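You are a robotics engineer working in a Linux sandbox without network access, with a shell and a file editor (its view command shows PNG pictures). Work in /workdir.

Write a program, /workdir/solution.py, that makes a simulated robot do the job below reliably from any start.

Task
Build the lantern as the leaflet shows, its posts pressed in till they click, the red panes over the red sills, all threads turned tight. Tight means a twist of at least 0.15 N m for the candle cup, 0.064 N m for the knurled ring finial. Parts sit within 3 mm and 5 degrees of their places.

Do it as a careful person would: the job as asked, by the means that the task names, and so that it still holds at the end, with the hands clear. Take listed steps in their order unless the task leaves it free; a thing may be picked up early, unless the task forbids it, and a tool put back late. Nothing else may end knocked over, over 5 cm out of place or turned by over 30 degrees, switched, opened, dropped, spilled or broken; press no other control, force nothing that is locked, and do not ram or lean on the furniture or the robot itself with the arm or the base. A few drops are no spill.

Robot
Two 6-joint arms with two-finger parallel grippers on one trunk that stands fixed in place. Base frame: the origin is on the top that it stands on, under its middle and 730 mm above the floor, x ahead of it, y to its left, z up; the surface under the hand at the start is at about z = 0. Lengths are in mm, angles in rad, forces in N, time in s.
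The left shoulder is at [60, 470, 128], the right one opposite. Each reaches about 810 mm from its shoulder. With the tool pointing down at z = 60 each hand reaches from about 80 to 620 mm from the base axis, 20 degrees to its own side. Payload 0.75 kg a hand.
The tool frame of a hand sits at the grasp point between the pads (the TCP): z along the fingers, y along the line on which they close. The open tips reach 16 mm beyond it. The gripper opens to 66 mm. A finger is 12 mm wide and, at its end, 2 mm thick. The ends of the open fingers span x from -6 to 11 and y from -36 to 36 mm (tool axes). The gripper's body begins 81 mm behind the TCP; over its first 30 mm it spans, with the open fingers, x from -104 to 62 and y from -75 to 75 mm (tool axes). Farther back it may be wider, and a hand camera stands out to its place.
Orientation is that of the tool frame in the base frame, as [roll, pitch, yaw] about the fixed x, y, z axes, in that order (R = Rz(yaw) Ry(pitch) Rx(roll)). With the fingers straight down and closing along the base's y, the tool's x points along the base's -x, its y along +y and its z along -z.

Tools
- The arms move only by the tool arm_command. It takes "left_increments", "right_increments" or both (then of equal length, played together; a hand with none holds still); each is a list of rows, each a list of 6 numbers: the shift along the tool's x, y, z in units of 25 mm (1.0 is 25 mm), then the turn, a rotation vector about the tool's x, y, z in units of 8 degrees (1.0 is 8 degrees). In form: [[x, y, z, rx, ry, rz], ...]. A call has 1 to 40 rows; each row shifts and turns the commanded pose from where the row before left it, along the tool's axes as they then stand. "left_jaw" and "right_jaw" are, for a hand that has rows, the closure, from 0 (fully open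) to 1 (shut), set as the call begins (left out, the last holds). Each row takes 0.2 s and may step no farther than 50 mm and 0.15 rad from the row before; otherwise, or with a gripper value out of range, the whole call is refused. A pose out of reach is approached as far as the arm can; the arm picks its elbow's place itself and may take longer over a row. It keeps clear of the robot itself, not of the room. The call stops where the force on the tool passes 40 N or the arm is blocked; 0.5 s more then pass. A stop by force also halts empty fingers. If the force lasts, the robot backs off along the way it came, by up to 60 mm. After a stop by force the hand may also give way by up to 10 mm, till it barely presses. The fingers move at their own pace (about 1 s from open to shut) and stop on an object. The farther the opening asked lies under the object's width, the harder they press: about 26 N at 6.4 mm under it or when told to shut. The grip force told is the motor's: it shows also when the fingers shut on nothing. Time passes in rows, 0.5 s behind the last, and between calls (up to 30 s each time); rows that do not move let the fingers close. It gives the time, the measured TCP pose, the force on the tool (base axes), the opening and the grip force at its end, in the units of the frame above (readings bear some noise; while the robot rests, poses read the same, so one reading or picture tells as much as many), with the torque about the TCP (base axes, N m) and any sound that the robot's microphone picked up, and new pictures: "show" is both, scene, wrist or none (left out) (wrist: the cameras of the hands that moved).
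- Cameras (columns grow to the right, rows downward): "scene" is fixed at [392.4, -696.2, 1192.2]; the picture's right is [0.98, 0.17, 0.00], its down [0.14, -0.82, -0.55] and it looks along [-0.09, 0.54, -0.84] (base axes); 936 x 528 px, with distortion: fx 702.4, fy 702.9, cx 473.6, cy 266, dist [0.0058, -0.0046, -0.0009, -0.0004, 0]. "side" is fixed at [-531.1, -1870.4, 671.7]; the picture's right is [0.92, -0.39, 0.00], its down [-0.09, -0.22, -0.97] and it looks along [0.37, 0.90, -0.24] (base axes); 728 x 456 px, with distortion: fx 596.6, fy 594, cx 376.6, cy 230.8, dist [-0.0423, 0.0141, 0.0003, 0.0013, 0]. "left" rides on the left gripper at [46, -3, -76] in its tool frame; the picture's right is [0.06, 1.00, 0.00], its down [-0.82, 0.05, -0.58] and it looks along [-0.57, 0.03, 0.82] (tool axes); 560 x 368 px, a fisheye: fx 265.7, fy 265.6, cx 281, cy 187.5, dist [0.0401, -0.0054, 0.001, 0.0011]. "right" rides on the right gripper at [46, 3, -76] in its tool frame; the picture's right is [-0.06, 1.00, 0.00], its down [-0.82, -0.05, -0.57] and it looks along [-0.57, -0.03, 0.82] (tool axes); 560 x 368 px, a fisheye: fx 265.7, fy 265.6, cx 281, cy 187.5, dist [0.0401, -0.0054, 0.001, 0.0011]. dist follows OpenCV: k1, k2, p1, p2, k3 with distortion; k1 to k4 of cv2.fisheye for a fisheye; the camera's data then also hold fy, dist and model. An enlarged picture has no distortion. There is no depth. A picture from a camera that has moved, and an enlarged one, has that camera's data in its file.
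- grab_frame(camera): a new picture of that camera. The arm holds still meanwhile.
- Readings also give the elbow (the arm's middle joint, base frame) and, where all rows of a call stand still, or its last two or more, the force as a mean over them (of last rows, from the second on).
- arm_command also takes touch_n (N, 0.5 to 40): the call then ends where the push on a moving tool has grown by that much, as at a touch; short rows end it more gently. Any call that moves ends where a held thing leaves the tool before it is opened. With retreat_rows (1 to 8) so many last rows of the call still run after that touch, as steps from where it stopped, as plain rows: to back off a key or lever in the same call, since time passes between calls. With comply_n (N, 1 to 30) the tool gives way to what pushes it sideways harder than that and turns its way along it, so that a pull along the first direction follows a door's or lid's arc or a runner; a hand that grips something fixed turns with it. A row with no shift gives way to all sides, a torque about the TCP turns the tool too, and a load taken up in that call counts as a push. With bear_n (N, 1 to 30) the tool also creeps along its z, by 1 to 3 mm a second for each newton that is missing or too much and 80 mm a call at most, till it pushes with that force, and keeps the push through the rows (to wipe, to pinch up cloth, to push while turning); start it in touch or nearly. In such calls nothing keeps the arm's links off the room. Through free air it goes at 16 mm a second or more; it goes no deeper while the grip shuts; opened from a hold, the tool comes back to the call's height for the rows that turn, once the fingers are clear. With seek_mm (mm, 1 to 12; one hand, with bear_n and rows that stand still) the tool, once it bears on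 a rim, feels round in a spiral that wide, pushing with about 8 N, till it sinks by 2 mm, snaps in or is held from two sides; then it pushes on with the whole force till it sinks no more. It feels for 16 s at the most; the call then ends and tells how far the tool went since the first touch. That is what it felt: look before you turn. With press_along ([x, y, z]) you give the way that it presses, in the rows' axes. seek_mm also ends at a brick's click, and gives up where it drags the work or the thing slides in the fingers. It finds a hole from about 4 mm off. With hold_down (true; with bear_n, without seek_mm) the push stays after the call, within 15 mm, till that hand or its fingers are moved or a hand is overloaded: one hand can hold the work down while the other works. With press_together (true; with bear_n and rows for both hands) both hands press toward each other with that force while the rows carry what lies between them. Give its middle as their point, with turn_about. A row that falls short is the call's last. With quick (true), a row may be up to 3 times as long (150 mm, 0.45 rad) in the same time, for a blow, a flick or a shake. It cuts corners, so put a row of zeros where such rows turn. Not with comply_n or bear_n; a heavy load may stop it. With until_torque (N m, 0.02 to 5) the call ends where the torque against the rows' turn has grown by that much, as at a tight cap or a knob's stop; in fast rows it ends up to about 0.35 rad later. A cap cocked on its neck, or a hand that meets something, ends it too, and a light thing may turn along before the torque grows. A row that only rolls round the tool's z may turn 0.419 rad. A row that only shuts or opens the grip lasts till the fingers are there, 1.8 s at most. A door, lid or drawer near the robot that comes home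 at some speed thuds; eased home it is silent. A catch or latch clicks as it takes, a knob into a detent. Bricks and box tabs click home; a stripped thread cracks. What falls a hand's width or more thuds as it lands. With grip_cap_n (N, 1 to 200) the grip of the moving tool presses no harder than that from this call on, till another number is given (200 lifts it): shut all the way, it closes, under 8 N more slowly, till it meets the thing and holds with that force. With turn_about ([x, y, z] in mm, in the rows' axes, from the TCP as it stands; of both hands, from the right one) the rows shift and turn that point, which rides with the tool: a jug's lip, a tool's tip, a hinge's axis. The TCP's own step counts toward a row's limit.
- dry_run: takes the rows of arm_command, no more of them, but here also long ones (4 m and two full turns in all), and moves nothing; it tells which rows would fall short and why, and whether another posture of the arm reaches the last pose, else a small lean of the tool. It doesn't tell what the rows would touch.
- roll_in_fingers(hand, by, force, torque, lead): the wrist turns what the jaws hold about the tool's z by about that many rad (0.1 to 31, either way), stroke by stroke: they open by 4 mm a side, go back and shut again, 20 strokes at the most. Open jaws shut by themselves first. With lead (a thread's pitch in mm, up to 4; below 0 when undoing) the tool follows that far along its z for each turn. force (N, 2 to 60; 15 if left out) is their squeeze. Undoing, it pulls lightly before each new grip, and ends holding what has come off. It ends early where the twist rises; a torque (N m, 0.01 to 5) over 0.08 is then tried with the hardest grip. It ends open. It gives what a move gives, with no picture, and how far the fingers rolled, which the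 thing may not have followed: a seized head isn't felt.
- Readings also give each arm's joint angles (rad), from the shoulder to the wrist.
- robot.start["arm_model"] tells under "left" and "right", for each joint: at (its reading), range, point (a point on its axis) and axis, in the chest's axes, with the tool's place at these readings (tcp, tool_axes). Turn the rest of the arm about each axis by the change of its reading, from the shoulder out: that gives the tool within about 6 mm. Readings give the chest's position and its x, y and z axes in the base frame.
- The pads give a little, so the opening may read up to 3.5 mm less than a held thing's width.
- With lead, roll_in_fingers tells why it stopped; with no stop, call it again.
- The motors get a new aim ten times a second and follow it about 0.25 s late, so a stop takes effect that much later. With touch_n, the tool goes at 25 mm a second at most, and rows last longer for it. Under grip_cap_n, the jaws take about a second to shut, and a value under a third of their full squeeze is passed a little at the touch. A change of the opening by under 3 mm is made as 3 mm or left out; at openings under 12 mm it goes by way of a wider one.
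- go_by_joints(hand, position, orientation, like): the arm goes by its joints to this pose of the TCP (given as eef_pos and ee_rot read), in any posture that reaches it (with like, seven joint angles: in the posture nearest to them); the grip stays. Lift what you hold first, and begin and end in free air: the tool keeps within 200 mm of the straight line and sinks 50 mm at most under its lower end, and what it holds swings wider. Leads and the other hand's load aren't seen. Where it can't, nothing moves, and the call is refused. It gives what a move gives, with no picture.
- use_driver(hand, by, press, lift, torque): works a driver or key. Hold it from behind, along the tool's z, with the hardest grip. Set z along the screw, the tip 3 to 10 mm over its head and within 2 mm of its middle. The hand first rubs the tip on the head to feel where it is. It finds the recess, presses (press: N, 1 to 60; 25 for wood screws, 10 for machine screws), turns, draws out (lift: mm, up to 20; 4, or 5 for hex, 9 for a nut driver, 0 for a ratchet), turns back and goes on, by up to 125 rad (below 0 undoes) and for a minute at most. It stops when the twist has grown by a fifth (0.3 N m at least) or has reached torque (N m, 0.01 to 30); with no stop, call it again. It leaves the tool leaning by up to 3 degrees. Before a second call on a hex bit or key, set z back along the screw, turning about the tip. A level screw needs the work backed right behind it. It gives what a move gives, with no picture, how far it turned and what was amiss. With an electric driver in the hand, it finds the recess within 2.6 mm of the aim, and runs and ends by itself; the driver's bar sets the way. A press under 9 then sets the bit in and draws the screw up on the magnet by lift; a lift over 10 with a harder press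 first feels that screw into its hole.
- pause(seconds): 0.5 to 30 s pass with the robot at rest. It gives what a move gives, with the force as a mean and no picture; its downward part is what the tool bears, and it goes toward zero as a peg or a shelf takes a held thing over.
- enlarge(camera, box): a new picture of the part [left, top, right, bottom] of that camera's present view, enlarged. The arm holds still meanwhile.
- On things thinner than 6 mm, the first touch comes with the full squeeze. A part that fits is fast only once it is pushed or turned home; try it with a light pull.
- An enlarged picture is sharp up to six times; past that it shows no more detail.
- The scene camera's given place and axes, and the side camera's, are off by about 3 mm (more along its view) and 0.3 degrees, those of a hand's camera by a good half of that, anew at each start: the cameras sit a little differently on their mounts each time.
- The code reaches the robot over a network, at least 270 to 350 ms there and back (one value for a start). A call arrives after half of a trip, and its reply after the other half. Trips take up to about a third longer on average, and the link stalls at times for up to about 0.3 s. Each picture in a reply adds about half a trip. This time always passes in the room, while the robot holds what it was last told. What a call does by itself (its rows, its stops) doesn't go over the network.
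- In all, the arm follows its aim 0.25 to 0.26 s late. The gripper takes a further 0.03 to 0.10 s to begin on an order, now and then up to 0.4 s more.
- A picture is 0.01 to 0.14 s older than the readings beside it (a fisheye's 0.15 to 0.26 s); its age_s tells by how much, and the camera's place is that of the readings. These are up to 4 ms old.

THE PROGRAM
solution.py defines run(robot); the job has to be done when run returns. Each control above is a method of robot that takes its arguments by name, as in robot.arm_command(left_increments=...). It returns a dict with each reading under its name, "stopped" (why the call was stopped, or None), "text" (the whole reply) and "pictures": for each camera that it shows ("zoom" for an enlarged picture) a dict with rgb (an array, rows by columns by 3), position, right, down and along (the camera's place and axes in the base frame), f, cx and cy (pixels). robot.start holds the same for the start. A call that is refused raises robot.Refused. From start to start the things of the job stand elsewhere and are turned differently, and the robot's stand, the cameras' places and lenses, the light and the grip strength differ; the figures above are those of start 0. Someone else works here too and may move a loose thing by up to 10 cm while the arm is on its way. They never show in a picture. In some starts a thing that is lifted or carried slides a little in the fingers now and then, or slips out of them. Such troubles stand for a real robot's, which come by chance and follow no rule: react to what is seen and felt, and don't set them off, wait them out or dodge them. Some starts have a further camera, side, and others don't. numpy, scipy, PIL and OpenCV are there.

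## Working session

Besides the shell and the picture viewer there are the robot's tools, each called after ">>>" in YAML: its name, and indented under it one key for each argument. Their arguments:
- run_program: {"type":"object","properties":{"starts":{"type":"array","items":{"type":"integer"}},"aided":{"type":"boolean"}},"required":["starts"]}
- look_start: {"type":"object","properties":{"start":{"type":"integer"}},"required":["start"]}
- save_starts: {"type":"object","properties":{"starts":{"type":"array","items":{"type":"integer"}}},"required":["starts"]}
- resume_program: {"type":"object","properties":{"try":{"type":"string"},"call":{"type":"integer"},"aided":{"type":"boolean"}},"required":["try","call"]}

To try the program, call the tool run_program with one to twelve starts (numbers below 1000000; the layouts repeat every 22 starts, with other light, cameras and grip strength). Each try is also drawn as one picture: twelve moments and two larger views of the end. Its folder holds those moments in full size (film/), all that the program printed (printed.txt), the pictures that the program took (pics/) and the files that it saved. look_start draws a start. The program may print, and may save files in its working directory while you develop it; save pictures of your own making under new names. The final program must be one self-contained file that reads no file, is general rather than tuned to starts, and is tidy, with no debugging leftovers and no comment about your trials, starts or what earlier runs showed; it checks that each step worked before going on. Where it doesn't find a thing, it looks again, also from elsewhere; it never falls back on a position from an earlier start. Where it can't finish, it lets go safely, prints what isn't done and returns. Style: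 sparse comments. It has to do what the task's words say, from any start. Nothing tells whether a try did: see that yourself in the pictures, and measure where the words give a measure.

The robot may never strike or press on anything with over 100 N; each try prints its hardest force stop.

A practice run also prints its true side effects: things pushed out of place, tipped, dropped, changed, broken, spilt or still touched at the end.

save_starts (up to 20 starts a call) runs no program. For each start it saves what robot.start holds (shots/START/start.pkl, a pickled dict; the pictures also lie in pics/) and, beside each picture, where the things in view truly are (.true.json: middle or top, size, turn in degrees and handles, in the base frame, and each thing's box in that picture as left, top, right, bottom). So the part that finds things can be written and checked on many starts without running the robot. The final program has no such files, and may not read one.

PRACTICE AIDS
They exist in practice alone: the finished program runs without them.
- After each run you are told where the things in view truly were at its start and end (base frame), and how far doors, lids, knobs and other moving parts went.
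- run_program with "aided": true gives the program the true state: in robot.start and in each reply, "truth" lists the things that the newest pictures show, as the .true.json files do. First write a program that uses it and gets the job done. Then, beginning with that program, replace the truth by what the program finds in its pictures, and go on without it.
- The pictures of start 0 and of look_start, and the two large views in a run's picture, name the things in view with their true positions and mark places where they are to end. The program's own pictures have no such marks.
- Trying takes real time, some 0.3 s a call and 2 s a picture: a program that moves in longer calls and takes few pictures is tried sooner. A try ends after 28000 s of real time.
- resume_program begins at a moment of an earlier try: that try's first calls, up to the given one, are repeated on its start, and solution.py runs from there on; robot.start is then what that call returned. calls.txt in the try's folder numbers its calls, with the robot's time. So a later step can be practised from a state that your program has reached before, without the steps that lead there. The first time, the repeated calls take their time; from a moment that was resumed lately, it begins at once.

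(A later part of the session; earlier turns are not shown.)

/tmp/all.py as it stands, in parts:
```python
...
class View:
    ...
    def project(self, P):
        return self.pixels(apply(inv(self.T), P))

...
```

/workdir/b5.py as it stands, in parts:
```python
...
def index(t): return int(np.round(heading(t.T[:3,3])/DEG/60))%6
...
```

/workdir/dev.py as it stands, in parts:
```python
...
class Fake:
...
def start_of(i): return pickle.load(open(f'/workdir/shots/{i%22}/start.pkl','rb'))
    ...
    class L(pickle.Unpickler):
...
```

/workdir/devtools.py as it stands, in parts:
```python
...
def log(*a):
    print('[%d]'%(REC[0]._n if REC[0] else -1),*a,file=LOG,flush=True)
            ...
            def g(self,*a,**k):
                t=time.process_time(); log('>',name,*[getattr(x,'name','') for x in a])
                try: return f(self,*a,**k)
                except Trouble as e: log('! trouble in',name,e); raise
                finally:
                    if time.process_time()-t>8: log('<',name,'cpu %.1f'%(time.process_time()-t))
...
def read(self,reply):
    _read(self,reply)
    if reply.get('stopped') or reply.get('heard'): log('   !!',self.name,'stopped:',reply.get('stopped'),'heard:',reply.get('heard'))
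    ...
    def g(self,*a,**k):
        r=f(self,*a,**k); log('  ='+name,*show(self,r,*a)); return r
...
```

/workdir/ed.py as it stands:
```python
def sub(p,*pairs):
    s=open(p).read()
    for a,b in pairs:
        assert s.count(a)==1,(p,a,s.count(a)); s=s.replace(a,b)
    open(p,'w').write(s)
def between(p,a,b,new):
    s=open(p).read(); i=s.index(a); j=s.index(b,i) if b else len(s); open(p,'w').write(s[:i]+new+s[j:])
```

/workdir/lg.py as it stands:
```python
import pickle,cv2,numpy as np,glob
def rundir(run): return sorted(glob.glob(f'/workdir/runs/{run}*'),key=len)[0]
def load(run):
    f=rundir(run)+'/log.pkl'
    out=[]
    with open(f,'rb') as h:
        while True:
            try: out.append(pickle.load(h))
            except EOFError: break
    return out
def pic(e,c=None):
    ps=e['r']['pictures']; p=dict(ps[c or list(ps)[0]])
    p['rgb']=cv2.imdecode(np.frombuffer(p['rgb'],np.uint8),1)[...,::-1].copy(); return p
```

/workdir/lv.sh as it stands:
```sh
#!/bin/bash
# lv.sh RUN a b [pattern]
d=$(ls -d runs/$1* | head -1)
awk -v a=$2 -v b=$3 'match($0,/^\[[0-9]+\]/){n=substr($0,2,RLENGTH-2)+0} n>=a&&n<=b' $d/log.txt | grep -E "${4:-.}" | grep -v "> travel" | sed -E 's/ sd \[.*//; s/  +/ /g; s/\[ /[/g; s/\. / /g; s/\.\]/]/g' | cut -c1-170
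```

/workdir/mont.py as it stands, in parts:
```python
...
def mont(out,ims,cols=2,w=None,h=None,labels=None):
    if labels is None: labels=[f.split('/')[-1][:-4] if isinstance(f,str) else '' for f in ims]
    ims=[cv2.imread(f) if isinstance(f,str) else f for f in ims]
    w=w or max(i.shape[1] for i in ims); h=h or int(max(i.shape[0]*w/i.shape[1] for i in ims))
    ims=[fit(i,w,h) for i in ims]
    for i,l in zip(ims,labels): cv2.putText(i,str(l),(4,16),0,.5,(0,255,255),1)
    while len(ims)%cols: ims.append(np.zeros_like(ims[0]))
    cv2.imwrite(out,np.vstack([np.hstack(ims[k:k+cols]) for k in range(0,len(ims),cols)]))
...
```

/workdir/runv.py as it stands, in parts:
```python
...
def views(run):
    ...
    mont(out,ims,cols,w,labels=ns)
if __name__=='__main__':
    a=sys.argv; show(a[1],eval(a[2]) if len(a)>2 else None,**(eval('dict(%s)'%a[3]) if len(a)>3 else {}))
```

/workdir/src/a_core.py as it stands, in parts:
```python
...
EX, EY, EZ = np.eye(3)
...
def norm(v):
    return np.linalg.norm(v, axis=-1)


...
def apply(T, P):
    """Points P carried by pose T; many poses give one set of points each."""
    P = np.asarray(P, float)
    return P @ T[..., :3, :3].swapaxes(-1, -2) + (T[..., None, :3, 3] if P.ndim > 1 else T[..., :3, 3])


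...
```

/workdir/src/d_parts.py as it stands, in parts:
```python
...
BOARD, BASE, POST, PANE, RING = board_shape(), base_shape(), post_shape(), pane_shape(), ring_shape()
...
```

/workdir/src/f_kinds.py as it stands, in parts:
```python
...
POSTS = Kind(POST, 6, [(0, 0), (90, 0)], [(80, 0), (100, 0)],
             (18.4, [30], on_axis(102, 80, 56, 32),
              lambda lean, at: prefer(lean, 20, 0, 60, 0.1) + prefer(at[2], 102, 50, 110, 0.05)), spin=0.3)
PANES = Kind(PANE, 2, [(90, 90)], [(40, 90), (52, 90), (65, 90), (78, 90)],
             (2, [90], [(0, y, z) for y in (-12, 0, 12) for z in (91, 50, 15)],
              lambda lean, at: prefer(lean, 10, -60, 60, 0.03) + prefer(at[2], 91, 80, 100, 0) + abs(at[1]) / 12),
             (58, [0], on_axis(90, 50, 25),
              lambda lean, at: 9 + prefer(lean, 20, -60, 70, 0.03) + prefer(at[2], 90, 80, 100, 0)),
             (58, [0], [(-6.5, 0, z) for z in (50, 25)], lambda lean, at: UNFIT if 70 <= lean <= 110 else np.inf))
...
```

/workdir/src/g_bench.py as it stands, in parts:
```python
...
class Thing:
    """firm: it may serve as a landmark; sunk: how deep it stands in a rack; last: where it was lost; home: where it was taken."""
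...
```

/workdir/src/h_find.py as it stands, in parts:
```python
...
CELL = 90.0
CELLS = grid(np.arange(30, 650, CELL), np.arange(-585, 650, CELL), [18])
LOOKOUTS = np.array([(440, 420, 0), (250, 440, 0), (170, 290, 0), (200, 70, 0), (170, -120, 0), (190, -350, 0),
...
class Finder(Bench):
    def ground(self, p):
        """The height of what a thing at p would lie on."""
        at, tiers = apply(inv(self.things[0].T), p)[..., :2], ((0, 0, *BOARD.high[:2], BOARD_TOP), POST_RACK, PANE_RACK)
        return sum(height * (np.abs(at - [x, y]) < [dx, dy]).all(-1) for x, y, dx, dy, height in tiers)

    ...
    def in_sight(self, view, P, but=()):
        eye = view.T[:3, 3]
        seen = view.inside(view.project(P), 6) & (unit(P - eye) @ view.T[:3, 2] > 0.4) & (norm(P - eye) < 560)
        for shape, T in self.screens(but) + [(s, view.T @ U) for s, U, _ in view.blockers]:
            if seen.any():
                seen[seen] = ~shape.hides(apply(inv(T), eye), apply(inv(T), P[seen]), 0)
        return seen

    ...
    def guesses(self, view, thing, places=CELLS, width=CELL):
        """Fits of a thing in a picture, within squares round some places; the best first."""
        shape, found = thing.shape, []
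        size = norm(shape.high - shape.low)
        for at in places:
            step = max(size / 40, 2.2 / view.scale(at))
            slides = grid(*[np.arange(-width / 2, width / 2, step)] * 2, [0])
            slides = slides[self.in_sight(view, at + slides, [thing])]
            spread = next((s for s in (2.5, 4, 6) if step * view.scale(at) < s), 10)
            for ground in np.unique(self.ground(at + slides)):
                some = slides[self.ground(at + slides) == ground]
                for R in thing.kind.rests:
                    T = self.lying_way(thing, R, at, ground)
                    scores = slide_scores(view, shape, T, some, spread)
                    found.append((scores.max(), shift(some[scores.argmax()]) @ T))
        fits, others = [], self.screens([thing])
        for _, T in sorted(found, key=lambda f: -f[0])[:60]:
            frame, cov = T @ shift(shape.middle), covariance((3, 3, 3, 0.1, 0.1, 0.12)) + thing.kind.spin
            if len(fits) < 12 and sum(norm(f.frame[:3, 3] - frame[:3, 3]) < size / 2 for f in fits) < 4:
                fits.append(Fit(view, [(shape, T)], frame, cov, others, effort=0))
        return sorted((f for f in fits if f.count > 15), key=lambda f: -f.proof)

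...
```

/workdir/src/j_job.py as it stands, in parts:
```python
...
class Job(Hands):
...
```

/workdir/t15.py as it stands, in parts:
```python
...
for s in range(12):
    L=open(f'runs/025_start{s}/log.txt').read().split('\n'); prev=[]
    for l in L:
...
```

```bash
cd /workdir && export OMP_NUM_THREADS=1 OPENBLAS_NUM_THREADS=1; ./lv.sh 025_start1 261 344 "guesses|confirm" | head -50; ./lv.sh 025_start10 195 275 "guesses|confirm" | head -30
```

```text
[263] guesses post 0.38/0.53[525, 169, 30] 0.32/0.45[553, 174, 15]
[264] guesses post 0.34/0.54[534, 175, 28] 0.21/0.44[537, 177, 21]
[266] guesses post 0.28/0.46[413, 84, 20] 0.25/0.32[409, 237, 29]
[268] guesses post 0.38/0.52[545, 172, 18] 0.31/0.52[525, 168, 29]
[269] guesses post 0.38/0.43[536, 170, 25] 0.37/0.46[551, 172, 13]
[271] guesses post 0.33/0.40[214, 294, 19] 0.30/0.42[212, 295, 9]
[272] guesses post 0.31/0.34[210, 291, 21] 0.24/0.26[211, 289, 9]
[274] guesses post 0.28/0.36[382, 192, 31] 0.28/0.47[329, -37, 30]
[276] guesses post 0.36/0.43[405, 249, 28] 0.29/0.35[224, 374, 29]
[277] guesses post 0.21/0.28[420, 249, 19] 0.18/0.29[416, 247, 19]
[279] guesses post 0.37/0.46[414, -40, 29] 0.29/0.33[270, 154, 20]
[280] guesses post 0.24/0.35[413, -41, 26] 0.22/0.28[413, -38, 19]
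[282] guesses post 0.34/0.58[274, 152, 28] 0.31/0.36[514, 390, 22]
[283] guesses post 0.38/0.51[276, 160, 35] 0.28/0.47[271, 143, 31]
[285] guesses post 0.27/0.38[262, 138, 30] 0.25/0.44[288, 160, 20]
[287] guesses post 0.30/0.38[396, 428, 28] 0.27/0.36[395, 429, 10]
[289] guesses post 0.31/0.49[318, -25, 73] 0.29/0.49[375, -69, 74]
[291] guesses post 0.34/0.41[217, -338, 21] 0.33/0.42[263, -300, 19]
[292] guesses post 0.23/0.29[218, -333, 21] 0.19/0.22[219, -333, 26]
[294] guesses post 0.31/0.34[245, -449, 20] 0.25/0.35[335, -554, 10]
[296] guesses post 0.43/0.56[245, 153, 29] 0.42/0.57[252, 158, 30]
[297] guesses post 0.32/0.39[264, 172, 79] 0.27/0.44[253, 161, 30]
[298] guesses post 0.34/0.40[387, -123, 29] 0.17/0.40[406, -126, 30]
[300] guesses post 0.37/0.56[403, -141, 21] 0.32/0.42[478, 151, 29]
[301] guesses post 0.31/0.35[403, -130, 69] 0.14/0.23[403, -130, 69]
[303] guesses post 0.28/0.48[321, -1, 29] 0.27/0.46[416, -130, 74]
[305] guesses post 0.34/0.43[346, 75, 22] 0.27/0.40[371, -32, 29]
[306] guesses post 0.42/0.47[343, 88, 17] 0.40/0.45[345, 89, 19]
[306] > confirm left post 
[309] guesses post 0.25/0.33[344, 83, 20] 0.21/0.31[345, 86, 29]
[311] guesses post 0.32/0.40[300, 24, 29] 0.20/0.46[304, 31, 28]
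[313] guesses post 0.37/0.46[211, 192, 19] 0.31/0.44[212, 302, 19]
[314] guesses post 0.40/0.43[211, 192, 19] 0.39/0.43[211, 197, 19]
[316] guesses post 0.39/0.46[274, 150, 32] 0.39/0.49[414, -39, 21]
[317] guesses post 0.35/0.57[284, 161, 80] 0.28/0.36[289, 155, 29]
[318] guesses post 0.25/0.34[411, -32, 30] 0.22/0.38[408, -43, 20]
[321] guesses post 0.42/0.47[421, 163, 27] 0.40/0.52[428, 264, 27]
[322] guesses post 0.23/0.26[426, 153, 21] 0.22/0.24[423, 158, 26]
[323] guesses post 0.34/0.38[435, 259, 18] 0.33/0.37[430, 266, 27]
[325] guesses post 0.24/0.58[281, 151, 17] 0.24/0.52[286, 142, 30]
[327] guesses post 0.35/0.44[482, 406, 26] 0.32/0.45[489, 399, 29]
[328] guesses post 0.13/0.31[473, 399, 30] 0.12/0.27[471, 403, 32]
[330] guesses post 0.34/0.44[346, -50, 20] 0.29/0.38[338, -87, 33]
[331] guesses post 0.28/0.39[347, -60, 22] 0.27/0.49[347, -52, 22]
[333] guesses post 0.39/0.52[372, -66, 72] 0.35/0.56[371, -70, 72]
[335] guesses post 0.20/0.42[602, -515, 20] 0.15/0.33[320, -314, 30]
[197] guesses post 0.32/0.55[494, 263, 30] 0.25/0.42[362, 39, 29]
[199] guesses post 0.27/0.38[495, 262, 34] 0.17/0.40[373, 268, 28]
[201] guesses post 0.29/0.40[438, 26, 30] 0.28/0.49[405, 145, 28]
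[203] guesses post 0.36/0.47[312, 215, 21] 0.36/0.52[309, 223, 20]
[204] guesses post 0.32/0.37[307, 227, 25] 0.32/0.35[308, 228, 31]
[205] guesses post 0.41/0.45[195, 257, 28] 0.41/0.44[194, 255, 19]
[205] > confirm left post 
[208] guesses post 0.23/0.26[188, 248, 15] 0.19/0.46[207, 270, 28]
[210] guesses post 0.26/0.43[492, 287, 29] 0.25/0.36[441, 342, 73]
[212] guesses post 0.32/0.51[520, 238, 26] 0.26/0.36[501, 176, 30]
[214] guesses post 0.29/0.51[331, 150, 20] 0.24/0.43[287, 92, 27]
[216] guesses post 0.37/0.43[454, 233, 30] 0.31/0.37[467, 515, 18]
[217] guesses post 0.20/0.26[459, 238, 26] 0.17/0.33[461, 233, 27]
[219] guesses post 0.32/0.44[507, -218, 19] 0.20/0.44[511, -67, 31]
[221] guesses post 0.35/0.60[274, 215, 28] 0.34/0.51[238, 201, 28]
[222] guesses post 0.29/0.36[274, 222, 26] 0.29/0.30[259, 215, 31]
[223] guesses post 0.22/0.25[246, 206, 25] 0.20/0.22[248, 205, 28]
[225] guesses post 0.38/0.44[521, -260, 20] 0.32/0.36[518, -265, 28]
[226] guesses post 0.30/0.35[514, -264, 31] 0.29/0.33[521, -260, 22]
[228] guesses post 0.41/0.52[220, -271, 20] 0.36/0.45[338, -314, 29]
[229] guesses post 0.39/0.44[222, -276, 31] 0.39/0.46[221, -271, 21]
[230] guesses post 0.33/0.36[343, -313, 19] 0.24/0.36[337, -313, 21]
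[232] guesses post 0.37/0.42[169, -495, 19] 0.33/0.38[170, -465, 19]
[233] guesses post 0.29/0.31[166, -497, 18] 0.26/0.33[159, -499, 13]
[235] guesses post 0.32/0.42[373, 42, 29] 0.25/0.38[374, 44, 31]
[237] guesses post 0.32/0.47[195, 255, 18] 0.30/0.33[201, 257, 29]
[239] guesses post 0.31/0.58[518, 140, 28] 0.29/0.43[437, 35, 28]
[241] guesses post 0.33/0.41[243, 473, 29] 0.33/0.44[197, 354, 10]
[242] guesses post 0.37/0.40[244, 472, 28] 0.33/0.39[249, 472, 28]
[244] guesses post 0.30/0.41[416, 325, 19] 0.24/0.37[376, 278, 29]
```

```bash
cd /workdir && export OMP_NUM_THREADS=1 OPENBLAS_NUM_THREADS=1; python runv.py 025_start1/ "[263,266,268,271,274,276]" "cols=3,w=560,plain=True"; sed -n 40,80p dev.py
```

```text
    T={}
    for f in glob.glob(f'/workdir/shots/{i%22}/pics/*.true.json'):
        for t in json.load(open(f))['things']: T[(t['name'],tuple(t['centre']))]=t
    return list(T.values())
def true_board(i):
    th=truth(i); r=[t for t in th if t['name']=='crown ring'][0]; a=(r['yaw']+90)*DEG; B=pose(rz(a),np.array(r['centre'])+rz(a)@[-78,-178,-5]); B[2,3]=10
    for _ in range(2):
        P=[];Q=[]
        for t in th:
            if 'post' in t['name']: c=np.array(POST_HOLES)
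            elif 'pane' in t['name']: c=np.array(PANE_SLOTS)+[-0.6,0]
            else: continue
            l=apply(inv(B),t['centre'])[:2]; P.append(c[np.linalg.norm(c-l,axis=1).argmin()]); Q.append(t['centre'][:2])
        P=np.array(P,float);Q=np.array(Q); p=P-P.mean(0); q=Q-Q.mean(0); a=np.arctan2((p[:,0]*q[:,1]-p[:,1]*q[:,0]).sum(),(p*q).sum())
        B=pose(rz(a),np.r_[Q.mean(0)-rz(a)[:2,:2]@P.mean(0),10])
    return B
def rd(r,h): return pose(Rotation.from_euler('xyz',r[h+'_ee_rot']).as_matrix(),r[h+'_eef_pos'])

class Fake:
    def __init__(self,start): self.start=start
def start_of(i): return pickle.load(open(f'/workdir/shots/{i%22}/start.pkl','rb'))
def restore(run,n):
    import io,zlib,base64
    class L(pickle.Unpickler):
        def persistent_load(s,name): return None if name=='REC[0]' else eval(name)
    return L(io.BytesIO(zlib.decompress(base64.b64decode(open(rundir(run)+'/cp_%d.txt'%n).read())))).load()
def why(j,arm,q,opening,but):
    out=[]
    obs=[(t.name,t.shape,t.T) for t in j.standing(but)]+[('room',ROOM,j.things[0].T),('mast',MAST,np.eye(4))]+[('ped',PEDESTAL,a.foot) for a in j.arms]
    for pn,(s,T) in zip(('up','fore','palm','f1','f2'),arm.parts(q,opening)):
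        for name,sh,U in obs:
            if name=='ped' and pn in('up','fore'): continue
            out.append((round(float(sh.distance(apply(inv(U)@T,s.points),80).min()),1),pn,name))
    return sorted(out)[:2]Traceback (most recent call last):
  File "/workdir/runv.py", line 25, in <module>
    a=sys.argv; show(a[1],eval(a[2]) if len(a)>2 else None,**(eval('dict(%s)'%a[3]) if len(a)>3 else {}))
                ~~~~^^^^^^^^^^^^^^^^^^^^^^^^^^^^^^^^^^^^^^^^^^^^^^^^^^^^^^^^^^^^^^^^^^^^^^^^^^^^^^^^^^^^^
  File "/workdir/runv.py", line 12, in show
    V=views(run); ims=[]; ns=[n for n in (ns or V) if n in V]
  File "/workdir/runv.py", line 3, in views
    L={e['n']:e for e in load(run)}; V,F=pickle.load(open(rundir(run)+'/fits.pkl','rb')); out={}
                         ~~~~^^^^^
  File "/workdir/lg.py", line 6, in load
    with open(f,'rb') as h:
         ~~~~^^^^^^^^
FileNotFoundError: [Errno 2] No such file or directory: '/workdir/runs/025_start1/film/log.pkl'
```

View /workdir/v/a.png

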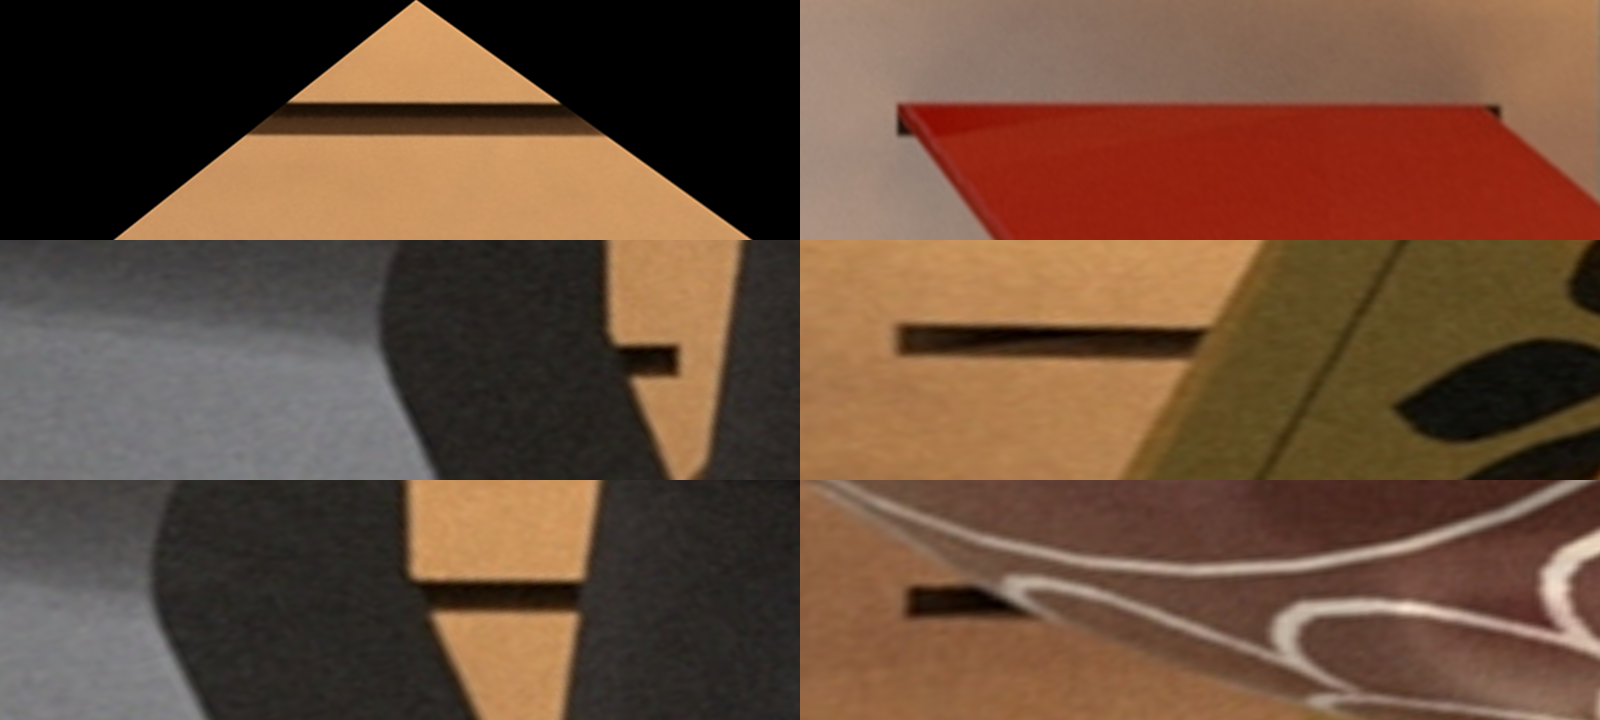

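```bash
cd /workdir && export OMP_NUM_THREADS=1 OPENBLAS_NUM_THREADS=1; python runv.py 025_start1 "[263,266,268,271,274,276]" "cols=3,w=560,plain=True"
```

```text
(no output)
```

View /workdir/v/a.png

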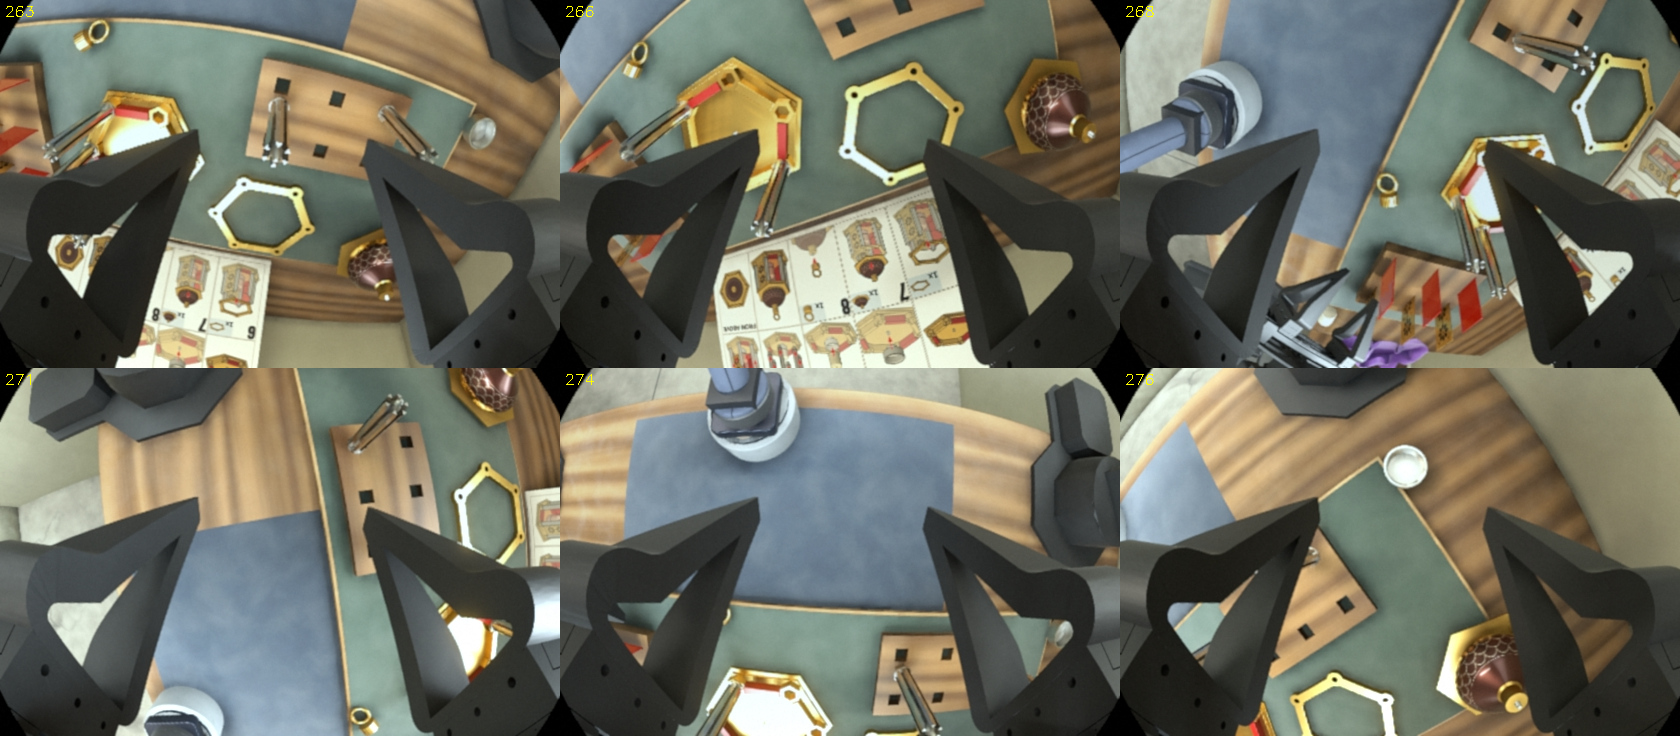

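```bash
cd /workdir && export OMP_NUM_THREADS=1 OPENBLAS_NUM_THREADS=1; python - <<'E'
from ed import *
sub('src/h_find.py',("np.arange(-585, 650, CELL), [18])","np.arange(-585, 650, CELL), [0])"),
('''            slides = slides[self.in_sight(view, at + slides, [thing])]
''','''            spots = (at + slides) * [1, 1, 0]
            slides = slides[self.in_sight(view, spots + np.outer(self.ground(spots) + 15, EZ), [thing])]
'''))
E
cat > t16.py <<'E'
from runv import *
import re,ast
def cases(s):
    run='025_start%d'%s; L=open(rundir(run)+'/log.txt').read().split('\n'); out=[]
    for i,l in enumerate(L):
        if ' DROP ' in l: d=l
        if ' TRUTH ' in l:
            n=int(l[1:l.index(']')]); end=next((int(m[1:m.index(']')]) for m in L[i:] if '=take' in m),9999)
            out.append((n,end,'post' in d))
    return out
def job_at(v,kind):
    j=Job.__new__(Job); j.things=v.things; j.arms=state0.arms
    for t in j.things: t.kind={id(POST):POSTS,id(PANE):PANES}.get(id(t.shape))
    return j,Thing('x',kind.shape,None,kind)
state0=Job(Fake(start_of(0)))
if __name__=='__main__':
  for s in map(int,sys.argv[1:]):
    run='025_start%d'%s; V=views(run); E={e['n']:e for e in load(run)}
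    for n,end,post in cases(s):
        tr=[t for t in E[n]['r']['truth'] if ('post' if post else 'pane') in t['name']]
        vs=[v for m,v in V.items() if n+2<m<end and not v.zoom][:3]
        if not vs: continue
        tr=[t for t in tr if all(norm(k.centre-t['centre'])>12 for k in vs[0].things)]
        print(s,n,[(np.round(t['centre']).tolist(),t.get('tilt')) for t in tr])
        for v in vs:
            j,th=job_at(v,POSTS if post else PANES); t0=time.time(); g=j.guesses(v,th)
            print('    ',v.n,' '.join('%s%.2f/%.2f'%('*'*any(norm(apply(f.T,th.shape.middle)-t['centre'])<15 for t in tr),f.proof,f.score) for f in g[:6]),'%.0fs'%(time.time()-t0),flush=True)
E
(timeout 560 python t16.py 0 2 4 6 8 10 > o1.txt 2>&1 &); timeout 560 python t16.py 1 3 5 7 9 11 > o2.txt 2>&1; sleep 5; cat o1.txt o2.txt
```

```text
0 83 [([296.0, 179.0, 33.0], 76)]
     87 0.40/0.58 0.37/0.56 0.36/0.55 0.33/0.54 0.31/0.51 0.26/0.33 7s
     90 0.37/0.55 0.35/0.57 0.10/0.48 0.06/0.67 0.05/0.51 0.05/0.67 7s
     93 0.32/0.49 0.30/0.51 0.26/0.35 0.24/0.45 0.18/0.56 0.16/0.52 8s
0 222 [([262.0, 116.0, 23.0], 93), ([266.0, 179.0, 20.0], 91)]
     226 *0.35/0.57 0.29/0.40 0.26/0.46 *0.26/0.58 *0.26/0.52 *0.22/0.39 7s
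     228 *0.50/0.55 *0.50/0.54 *0.45/0.53 *0.42/0.56 *0.41/0.50 *0.37/0.66 9s
     232 *0.43/0.76 0.40/0.47 0.31/0.52 0.28/0.42 0.24/0.59 0.23/0.36 9s
2 84 [([421.0, 216.0, 26.0], 97)]
     88 0.44/0.55 0.35/0.52 0.25/0.38 *0.19/0.59 0.17/0.45 0.11/0.41 7s
     91 0.43/0.54 0.39/0.62 0.38/0.47 0.33/0.43 0.32/0.40 *0.29/0.48 8s
     95 0.45/0.50 *0.37/0.47 0.34/0.50 *0.33/0.49 0.23/0.41 0.15/0.46 8s
2 178 [([281.0, 210.0, 85.0], 0)]
     182 *0.47/0.60 *0.34/0.50 0.28/0.39 0.28/0.37 0.25/0.40 0.18/0.50 7s
     185 0.40/0.59 0.32/0.49 0.30/0.54 0.30/0.45 0.28/0.49 0.20/0.56 8s
     189 0.37/0.50 0.28/0.38 0.28/0.32 0.26/0.56 0.25/0.40 0.23/0.47 9s
2 291 [([154.0, -59.0, 63.0], 0)]
     295 0.26/0.34 0.12/0.44 0.10/0.40 0.10/0.59 0.09/0.38 0.08/0.55 7s
     306 0.39/0.44 0.31/0.35 0.30/0.36 0.24/0.39 0.09/0.70 0.07/0.37 8s
     308 0.35/0.46 0.30/0.43 0.28/0.38 0.25/0.43 0.25/0.32 0.21/0.44 7s
4 83 [([351.0, 252.0, 85.0], 0)]
     87 *0.72/0.78 *0.67/0.77 0.53/0.63 0.32/0.40 0.27/0.39 0.23/0.42 9s
     90 0.55/0.60 *0.52/0.64 *0.44/0.64 0.41/0.60 0.36/0.49 0.34/0.64 9s
     94 0.38/0.42 0.33/0.39 0.33/0.49 0.28/0.45 0.21/0.52 0.18/0.57 9s
4 173 [([264.0, 123.0, 20.0], 91)]
     177 *0.51/0.59 *0.45/0.63 0.36/0.46 0.36/0.46 *0.23/0.60 0.13/0.43 9s
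     181 *0.41/0.47 *0.40/0.49 *0.33/0.50 0.32/0.46 0.26/0.36 *0.21/0.45 10s
     184 0.44/0.65 0.37/0.52 0.29/0.52 0.28/0.44 0.26/0.42 0.20/0.51 9s
4 279 [([207.0, -22.0, 20.0], 91)]
     283 *0.52/0.64 *0.30/0.64 0.27/0.33 *0.26/0.65 *0.23/0.50 0.16/0.47 7s
     285 *0.45/0.58 0.45/0.56 *0.39/0.60 0.39/0.49 0.34/0.55 0.32/0.63 7s
     287 *0.48/0.59 0.46/0.58 *0.46/0.55 0.42/0.53 0.41/0.48 0.36/0.48 7s
4 388 [([247.0, -160.0, 67.0], 22)]
     392 0.48/0.72 0.35/0.62 0.35/0.62 0.34/0.65 0.23/0.57 0.18/0.70 6s
     394 0.38/0.84 0.38/0.84 0.20/0.62 0.19/0.64 0.18/0.55 0.16/0.36 9s
     398 0.65/0.89 0.51/0.85 0.47/0.77 0.46/0.73 0.41/0.68 0.15/0.63 7s
4 623 [([383.0, -7.0, 85.0], 0), ([279.0, -236.0, 60.0], 53), ([324.0, 1.0, 85.0], 0)]
     627 0.55/0.89 0.49/0.83 0.21/0.69 0.14/0.50 0.14/0.64 0.13/0.56 5s
     631 *0.62/0.84 0.55/0.73 0.46/0.70 0.46/0.75 0.40/0.61 0.35/0.64 8s
     635 0.54/0.69 0.53/0.69 0.50/0.76 0.49/0.67 0.46/0.69 0.45/0.67 6s
4 693 [([383.0, -7.0, 85.0], 0), ([337.0, 102.0, 85.0], 0), ([266.0, -124.0, 31.0], 90), ([267.0, -235.0, 31.0], 90), ([324.0, 1.0, 85.0], 0)]
     697 0.39/0.75 0.30/0.74 0.29/0.74 0.29/0.79 0.18/0.75 0.16/0.68 5s
     701 0.46/0.88 0.45/0.63 0.38/0.61 0.38/0.56 0.35/0.59 0.27/0.68 8s
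     705 0.50/0.86 0.40/0.58 0.31/0.57 0.31/0.84 0.30/0.76 0.30/0.87 5s
6 93 [([277.0, 315.0, 32.0], 91)]
     97 0.32/0.43 0.32/0.36 0.30/0.36 0.30/0.33 0.18/0.40 0.16/0.56 7s
     101 0.37/0.50 0.30/0.45 0.23/0.55 0.21/0.35 0.19/0.53 0.17/0.31 9s
     104 *0.40/0.51 0.37/0.43 0.27/0.49 0.25/0.44 0.24/0.36 0.20/0.31 8s
6 532 [([244.0, 288.0, 85.0], 0), ([276.0, 315.0, 32.0], 91)]
     536 0.41/0.49 0.39/0.46 0.36/0.53 0.35/0.43 0.35/0.61 0.34/0.39 7s
     538 0.34/0.54 0.22/0.56 0.06/0.55 0.04/0.54 0.04/0.59 0.04/0.58 8s
     542 *0.69/0.77 *0.51/0.64 *0.49/0.61 *0.43/0.61 0.43/0.64 0.37/0.42 9s
8 102 [([331.0, 236.0, 85.0], 0)]
     106 *0.60/0.70 *0.49/0.60 0.41/0.66 0.21/0.51 0.16/0.50 0.12/0.51 7s
     108 0.37/0.43 0.27/0.55 0.24/0.56 0.23/0.53 0.18/0.55 0.08/0.57 9s
     112 0.27/0.39 0.13/0.51 0.10/0.39 0.09/0.52 0.07/0.49 0.05/0.51 8s
8 210 [([176.0, 336.0, 22.0], 104)]
     214 0.54/0.58 0.38/0.57 0.33/0.51 0.32/0.51 0.30/0.49 0.29/0.48 7s
     217 0.33/0.40 0.30/0.48 0.28/0.33 0.28/0.33 0.26/0.32 0.22/0.50 8s
     219 0.36/0.40 0.35/0.44 0.34/0.39 0.31/0.48 0.31/0.34 0.31/0.43 9s
8 539 [([199.0, 69.0, 10.0], 91)]
     543 *0.63/0.78 *0.56/0.82 *0.50/0.80 *0.27/0.72 0.14/0.42 0.12/0.39 5s
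     545 0.33/0.39 0.26/0.57 0.21/0.39 0.21/0.41 0.21/0.43 0.18/0.38 8s
     548 0.32/0.48 0.29/0.57 0.16/0.27 0.16/0.37 0.13/0.17 0.09/0.50 8s
10 93 [([357.0, 207.0, 73.0], 0)]
     97 0.38/0.43 0.35/0.44 0.34/0.40 0.29/0.38 0.28/0.50 0.26/0.37 8s
     99 0.42/0.49 0.38/0.42 0.36/0.45 0.34/0.38 0.26/0.37 0.20/0.36 9s
     103 0.40/0.47 0.30/0.40 0.15/0.24 0.15/0.47 0.15/0.42 0.14/0.17 9s
10 191 [([293.0, 268.0, 85.0], 0)]
     195 *0.52/0.59 0.40/0.61 *0.39/0.50 *0.37/0.44 0.32/0.40 0.27/0.51 7s
     197 0.33/0.55 0.25/0.40 0.17/0.26 0.03/0.41 0.03/0.45 0.02/0.53 9s
     199 0.30/0.46 0.18/0.40 0.13/0.29 0.08/0.42 0.04/0.25 0.04/0.47 9s
1 106 [([354.0, 278.0, 85.0], 0)]
     110 0.42/0.56 0.33/0.46 0.32/0.45 0.21/0.41 0.13/0.44 0.13/0.41 7s
     112 0.45/0.55 0.44/0.67 0.40/0.46 0.40/0.68 0.36/0.53 0.27/0.38 8s
     116 0.27/0.43 0.26/0.38 0.22/0.41 0.19/0.28 0.16/0.39 0.15/0.33 8s
1 257 [([290.0, 185.0, 85.0], 0)]
     261 *0.58/0.68 *0.55/0.63 0.33/0.38 0.27/0.47 0.23/0.46 0.22/0.52 7s
     263 0.40/0.52 0.39/0.50 0.37/0.48 0.36/0.40 0.35/0.51 0.24/0.49 10s
     266 0.39/0.49 0.30/0.41 0.24/0.30 0.23/0.33 0.21/0.34 0.19/0.33 8s
3 93 [([360.0, 212.0, 73.0], 0)]
     97 0.39/0.64 0.29/0.45 0.28/0.34 0.26/0.34 0.23/0.48 0.23/0.67 8s
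     100 *0.44/0.68 0.30/0.41 0.27/0.34 0.25/0.49 0.19/0.35 0.13/0.36 7s
     102 *0.40/0.53 0.32/0.42 0.30/0.35 0.22/0.38 0.21/0.42 0.10/0.39 6s
3 184 [([305.0, 280.0, 73.0], 0)]
     188 0.35/0.58 0.18/0.48 0.12/0.56 0.09/0.40 0.09/0.40 0.00/0.61 7s
     192 0.36/0.52 0.32/0.43 0.29/0.38 0.27/0.63 0.25/0.31 0.25/0.38 7s
     194 0.30/0.54 0.30/0.36 0.27/0.33 0.27/0.38 0.27/0.54 0.25/0.30 7s
3 235 [([55.0, 92.0, 10.0], 91)]
     239 0.43/0.53 0.34/0.43 0.30/0.38 0.27/0.42 0.24/0.45 0.23/0.44 7s
     241 0.31/0.44 0.29/0.55 0.22/0.40 0.18/0.40 0.11/0.45 0.09/0.42 9s
     243 0.34/0.40 0.27/0.45 0.26/0.40 0.25/0.37 0.25/0.42 0.24/0.50 8s
5 89 [([362.0, 256.0, 85.0], 0)]
     93 *0.67/0.73 0.31/0.39 0.28/0.37 0.16/0.35 0.15/0.41 0.02/0.46 7s
     96 0.35/0.43 0.34/0.43 0.33/0.43 0.26/0.43 0.24/0.40 0.07/0.42 9s
     99 0.33/0.39 0.29/0.34 0.29/0.36 0.27/0.36 0.27/0.40 0.21/0.48 10s
5 213 [([438.0, 224.0, 26.0], 97)]
     217 0.35/0.47 0.28/0.40 0.25/0.45 0.25/0.37 0.25/0.56 *0.23/0.49 7s
     220 0.42/0.53 0.41/0.57 0.26/0.46 0.25/0.52 *0.22/0.47 0.08/0.47 8s
     224 0.34/0.44 *0.33/0.43 0.33/0.46 0.30/0.41 0.28/0.34 0.28/0.46 8s
5 289 [([244.0, 15.0, 73.0], 0)]
     293 0.38/0.49 0.34/0.40 0.28/0.53 0.17/0.36 0.13/0.48 0.12/0.40 7s
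     295 0.31/0.34 0.31/0.47 0.30/0.37 0.29/0.37 0.22/0.40 0.20/0.48 9s
     297 *0.56/0.64 *0.41/0.60 *0.40/0.57 *0.34/0.62 0.31/0.38 0.31/0.45 8s
5 380 [([249.0, -178.0, 25.0], 110)]
     384 0.20/0.42 0.19/0.56 0.16/0.38 0.14/0.77 0.13/0.28 0.03/0.33 4s
     386 0.32/0.52 0.23/0.59 0.19/0.54 0.17/0.73 0.13/0.82 0.12/0.61 7s
     388 *0.71/1.00 *0.68/0.99 0.52/0.75 *0.51/0.87 *0.50/0.85 0.49/0.68 8s
5 469 [([293.0, -170.0, 40.0], 80)]
     473 0.46/0.88 *0.44/0.78 0.40/0.87 0.24/0.77 0.23/0.62 0.14/0.76 5s
     475 *0.58/0.79 0.48/0.71 0.47/0.65 0.45/0.73 0.43/0.69 0.41/0.71 8s
     478 0.48/0.83 0.44/0.84 0.21/0.63 0.16/0.51 0.10/0.67 0.02/0.63 7s
5 581 [([335.0, -59.0, 11.0], 90), ([293.0, -170.0, 40.0], 80)]
     585 0.32/0.60 0.29/0.62 0.24/0.50 0.21/0.39 0.17/0.64 0.16/0.53 6s
     587 0.32/0.80 0.21/0.67 0.20/0.96 0.16/0.66 0.14/0.46 0.12/0.53 7s
     589 *0.68/0.99 *0.66/0.99 *0.59/0.87 *0.57/0.90 0.52/0.67 0.43/0.61 8s
7 91 [([320.0, 245.0, 85.0], 0)]
     95 *0.63/0.74 0.44/0.47 0.37/0.54 0.36/0.44 0.30/0.69 0.30/0.53 7s
     97 *0.67/0.76 0.34/0.48 0.29/0.51 0.06/0.53 0.05/0.56 0.04/0.55 9s
     100 0.35/0.48 0.34/0.42 0.29/0.35 0.26/0.39 0.16/0.41 0.15/0.49 8s
7 343 [([274.0, 222.0, 85.0], 0)]
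     347 0.37/0.46 0.29/0.43 0.26/0.58 0.18/0.45 0.16/0.45 0.13/0.48 6s
     364 0.39/0.46 0.37/0.45 0.35/0.39 0.33/0.42 0.33/0.44 0.27/0.45 8s
     366 0.46/0.52 0.41/0.45 0.38/0.49 0.38/0.45 0.30/0.46 0.29/0.47 6s
9 99 [([255.0, 264.0, 32.0], 91)]
     103 *0.43/0.52 0.42/0.56 *0.37/0.59 0.28/0.46 0.27/0.37 *0.22/0.50 7s
     106 0.67/0.77 0.56/0.69 0.39/0.45 0.26/0.40 0.18/0.36 0.17/0.38 7s
     109 0.39/0.48 *0.35/0.42 0.29/0.36 0.27/0.46 0.26/0.45 0.26/0.48 9s
9 454 [([269.0, 267.0, 104.0], 1), ([255.0, 264.0, 32.0], 91)]
     458 0.43/0.54 0.25/0.41 0.18/0.44 0.13/0.54 0.07/0.58 0.02/0.26 8s
     461 0.20/0.40 0.19/0.68 *0.18/0.47 0.18/0.48 0.17/0.34 0.11/0.45 7s
     465 0.43/0.52 0.41/0.55 0.38/0.60 0.28/0.33 0.26/0.45 0.06/0.50 7s
11 98 [([295.0, 172.0, 85.0], 0)]
     102 *0.68/0.75 *0.65/0.72 *0.63/0.70 *0.56/0.69 0.40/0.59 0.35/0.40 7s
     106 *0.59/0.67 *0.59/0.65 *0.57/0.64 *0.53/0.63 0.09/0.58 0.06/0.70 9s
     109 0.48/0.58 0.45/0.63 0.44/0.67 0.14/0.46 0.02/0.61 0.02/0.51 8s
11 212 [([268.0, 218.0, 85.0], 0)]
     216 *0.61/0.70 0.35/0.51 0.31/0.51 0.23/0.52 0.18/0.32 0.18/0.44 8s
     218 0.46/0.52 0.40/0.43 0.39/0.43 0.27/0.42 0.27/0.53 0.05/0.69 9s
     221 0.37/0.46 0.36/0.49 *0.35/0.72 0.35/0.40 0.32/0.48 *0.30/0.70 8s
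11 394 [([234.0, 119.0, 23.0], 93)]
     398 0.43/0.47 *0.42/0.57 *0.39/0.56 0.37/0.47 *0.35/0.47 0.34/0.42 8s
     400 *0.43/0.51 0.42/0.47 0.35/0.52 0.28/0.51 0.25/0.42 0.18/0.49 8s
     403 0.40/0.52 0.35/0.43 *0.32/0.65 0.31/0.50 *0.28/0.71 0.23/0.67 9s
```

```bash
cd /workdir && export OMP_NUM_THREADS=1 OPENBLAS_NUM_THREADS=1; cat > t17.py <<'E'
from t16 import *
def tr_at(E,n,name='post'):
    out=[]
    for m in range(n,0,-1):
        if E[m]['r'].get('truth'): return [t for t in E[m]['r']['truth'] if name in t['name']]
ims=[];lab=[]
for s,ns in ((0,(87,93,226)),(2,(88,91)),(6,(97,104)),(8,(214,)),(5,(217,220)),(9,(103,)),(11,(398,))):
    run='025_start%d'%s; V=views(run); E={e['n']:e for e in load(run)}
    for n in ns:
        v=V[n]; tr=[t for t in tr_at(E,n) if t['tilt']>30]
        if not tr: print(s,n,'none'); continue
        u=v.project(tr[0]['centre']).astype(int); im=cv2.copyMakeBorder(v.rgb[...,::-1],100,100,100,100,0)[u[1]+20:u[1]+180,u[0]:u[0]+200]; ims.append(im); lab.append('%d/%d'%(s,n))
print(tr[0])
mont('v/a.png',ims,4,400,labels=lab)
E
python t17.py
```

```text
{'name': 'fluted post', 'centre': [234.0, 119.0, 23.0], 'size': [21.0, 21.0, 125.0], 'yaw': -114.0, 'tilt': 93, 'foot_top_z': [5.0, 40.0]}Traceback (most recent call last):
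  File "/workdir/t17.py", line 14, in <module>
    mont('v/a.png',ims,4,400,labels=lab)
    ~~~~^^^^^^^^^^^^^^^^^^^^^^^^^^^^^^^^
  File "/workdir/mont.py", line 8, in mont
    ims=[fit(i,w,h) for i in ims]
         ~~~^^^^^^^
  File "/workdir/mont.py", line 3, in fit
    s=min(w/im.shape[1],h/im.shape[0]); o=np.zeros((h,w,3),np.uint8); r=cv2.resize(im,None,fx=s,fy=s,interpolation=cv2.INTER_AREA if s<1 else cv2.INTER_CUBIC); o[:min(h,r.shape[0]),:min(w,r.shape[1])]=r[:h,:w]; return o
                        ~^~~~~~~~~~~~
ZeroDivisionError: division by zero
```

View /workdir/v/a.png

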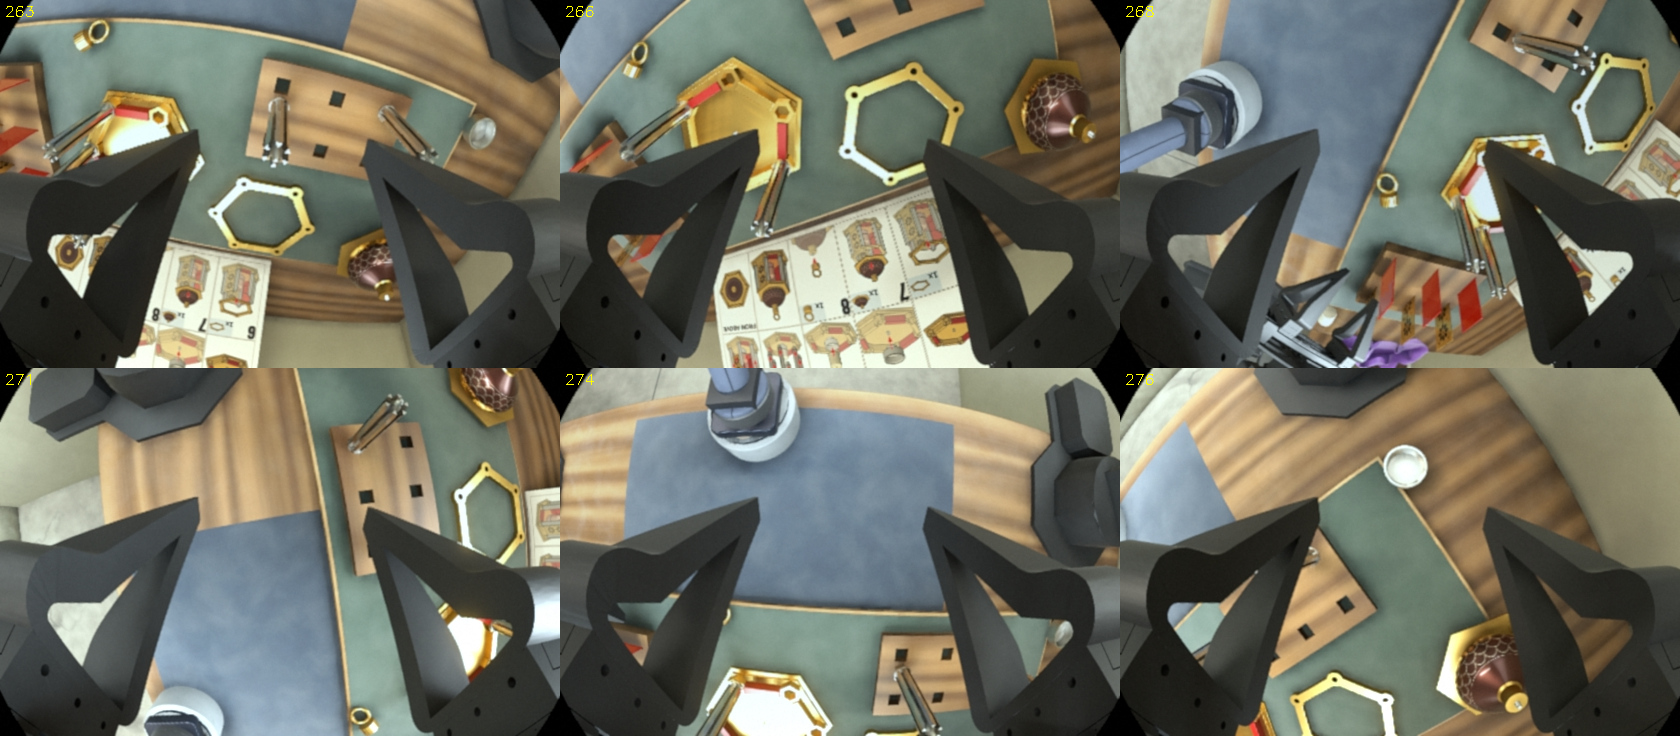

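```bash
cd /workdir && export OMP_NUM_THREADS=1 OPENBLAS_NUM_THREADS=1; sed -i "s/u=v.project(tr\[0\]\['centre'\]).astype(int)/u=np.clip(v.project(tr[0]['centre']),0,v.size).astype(int)/" t17.py; python t17.py && echo ok
```

```text
{'name': 'fluted post', 'centre': [234.0, 119.0, 23.0], 'size': [21.0, 21.0, 125.0], 'yaw': -114.0, 'tilt': 93, 'foot_top_z': [5.0, 40.0]}
ok
```

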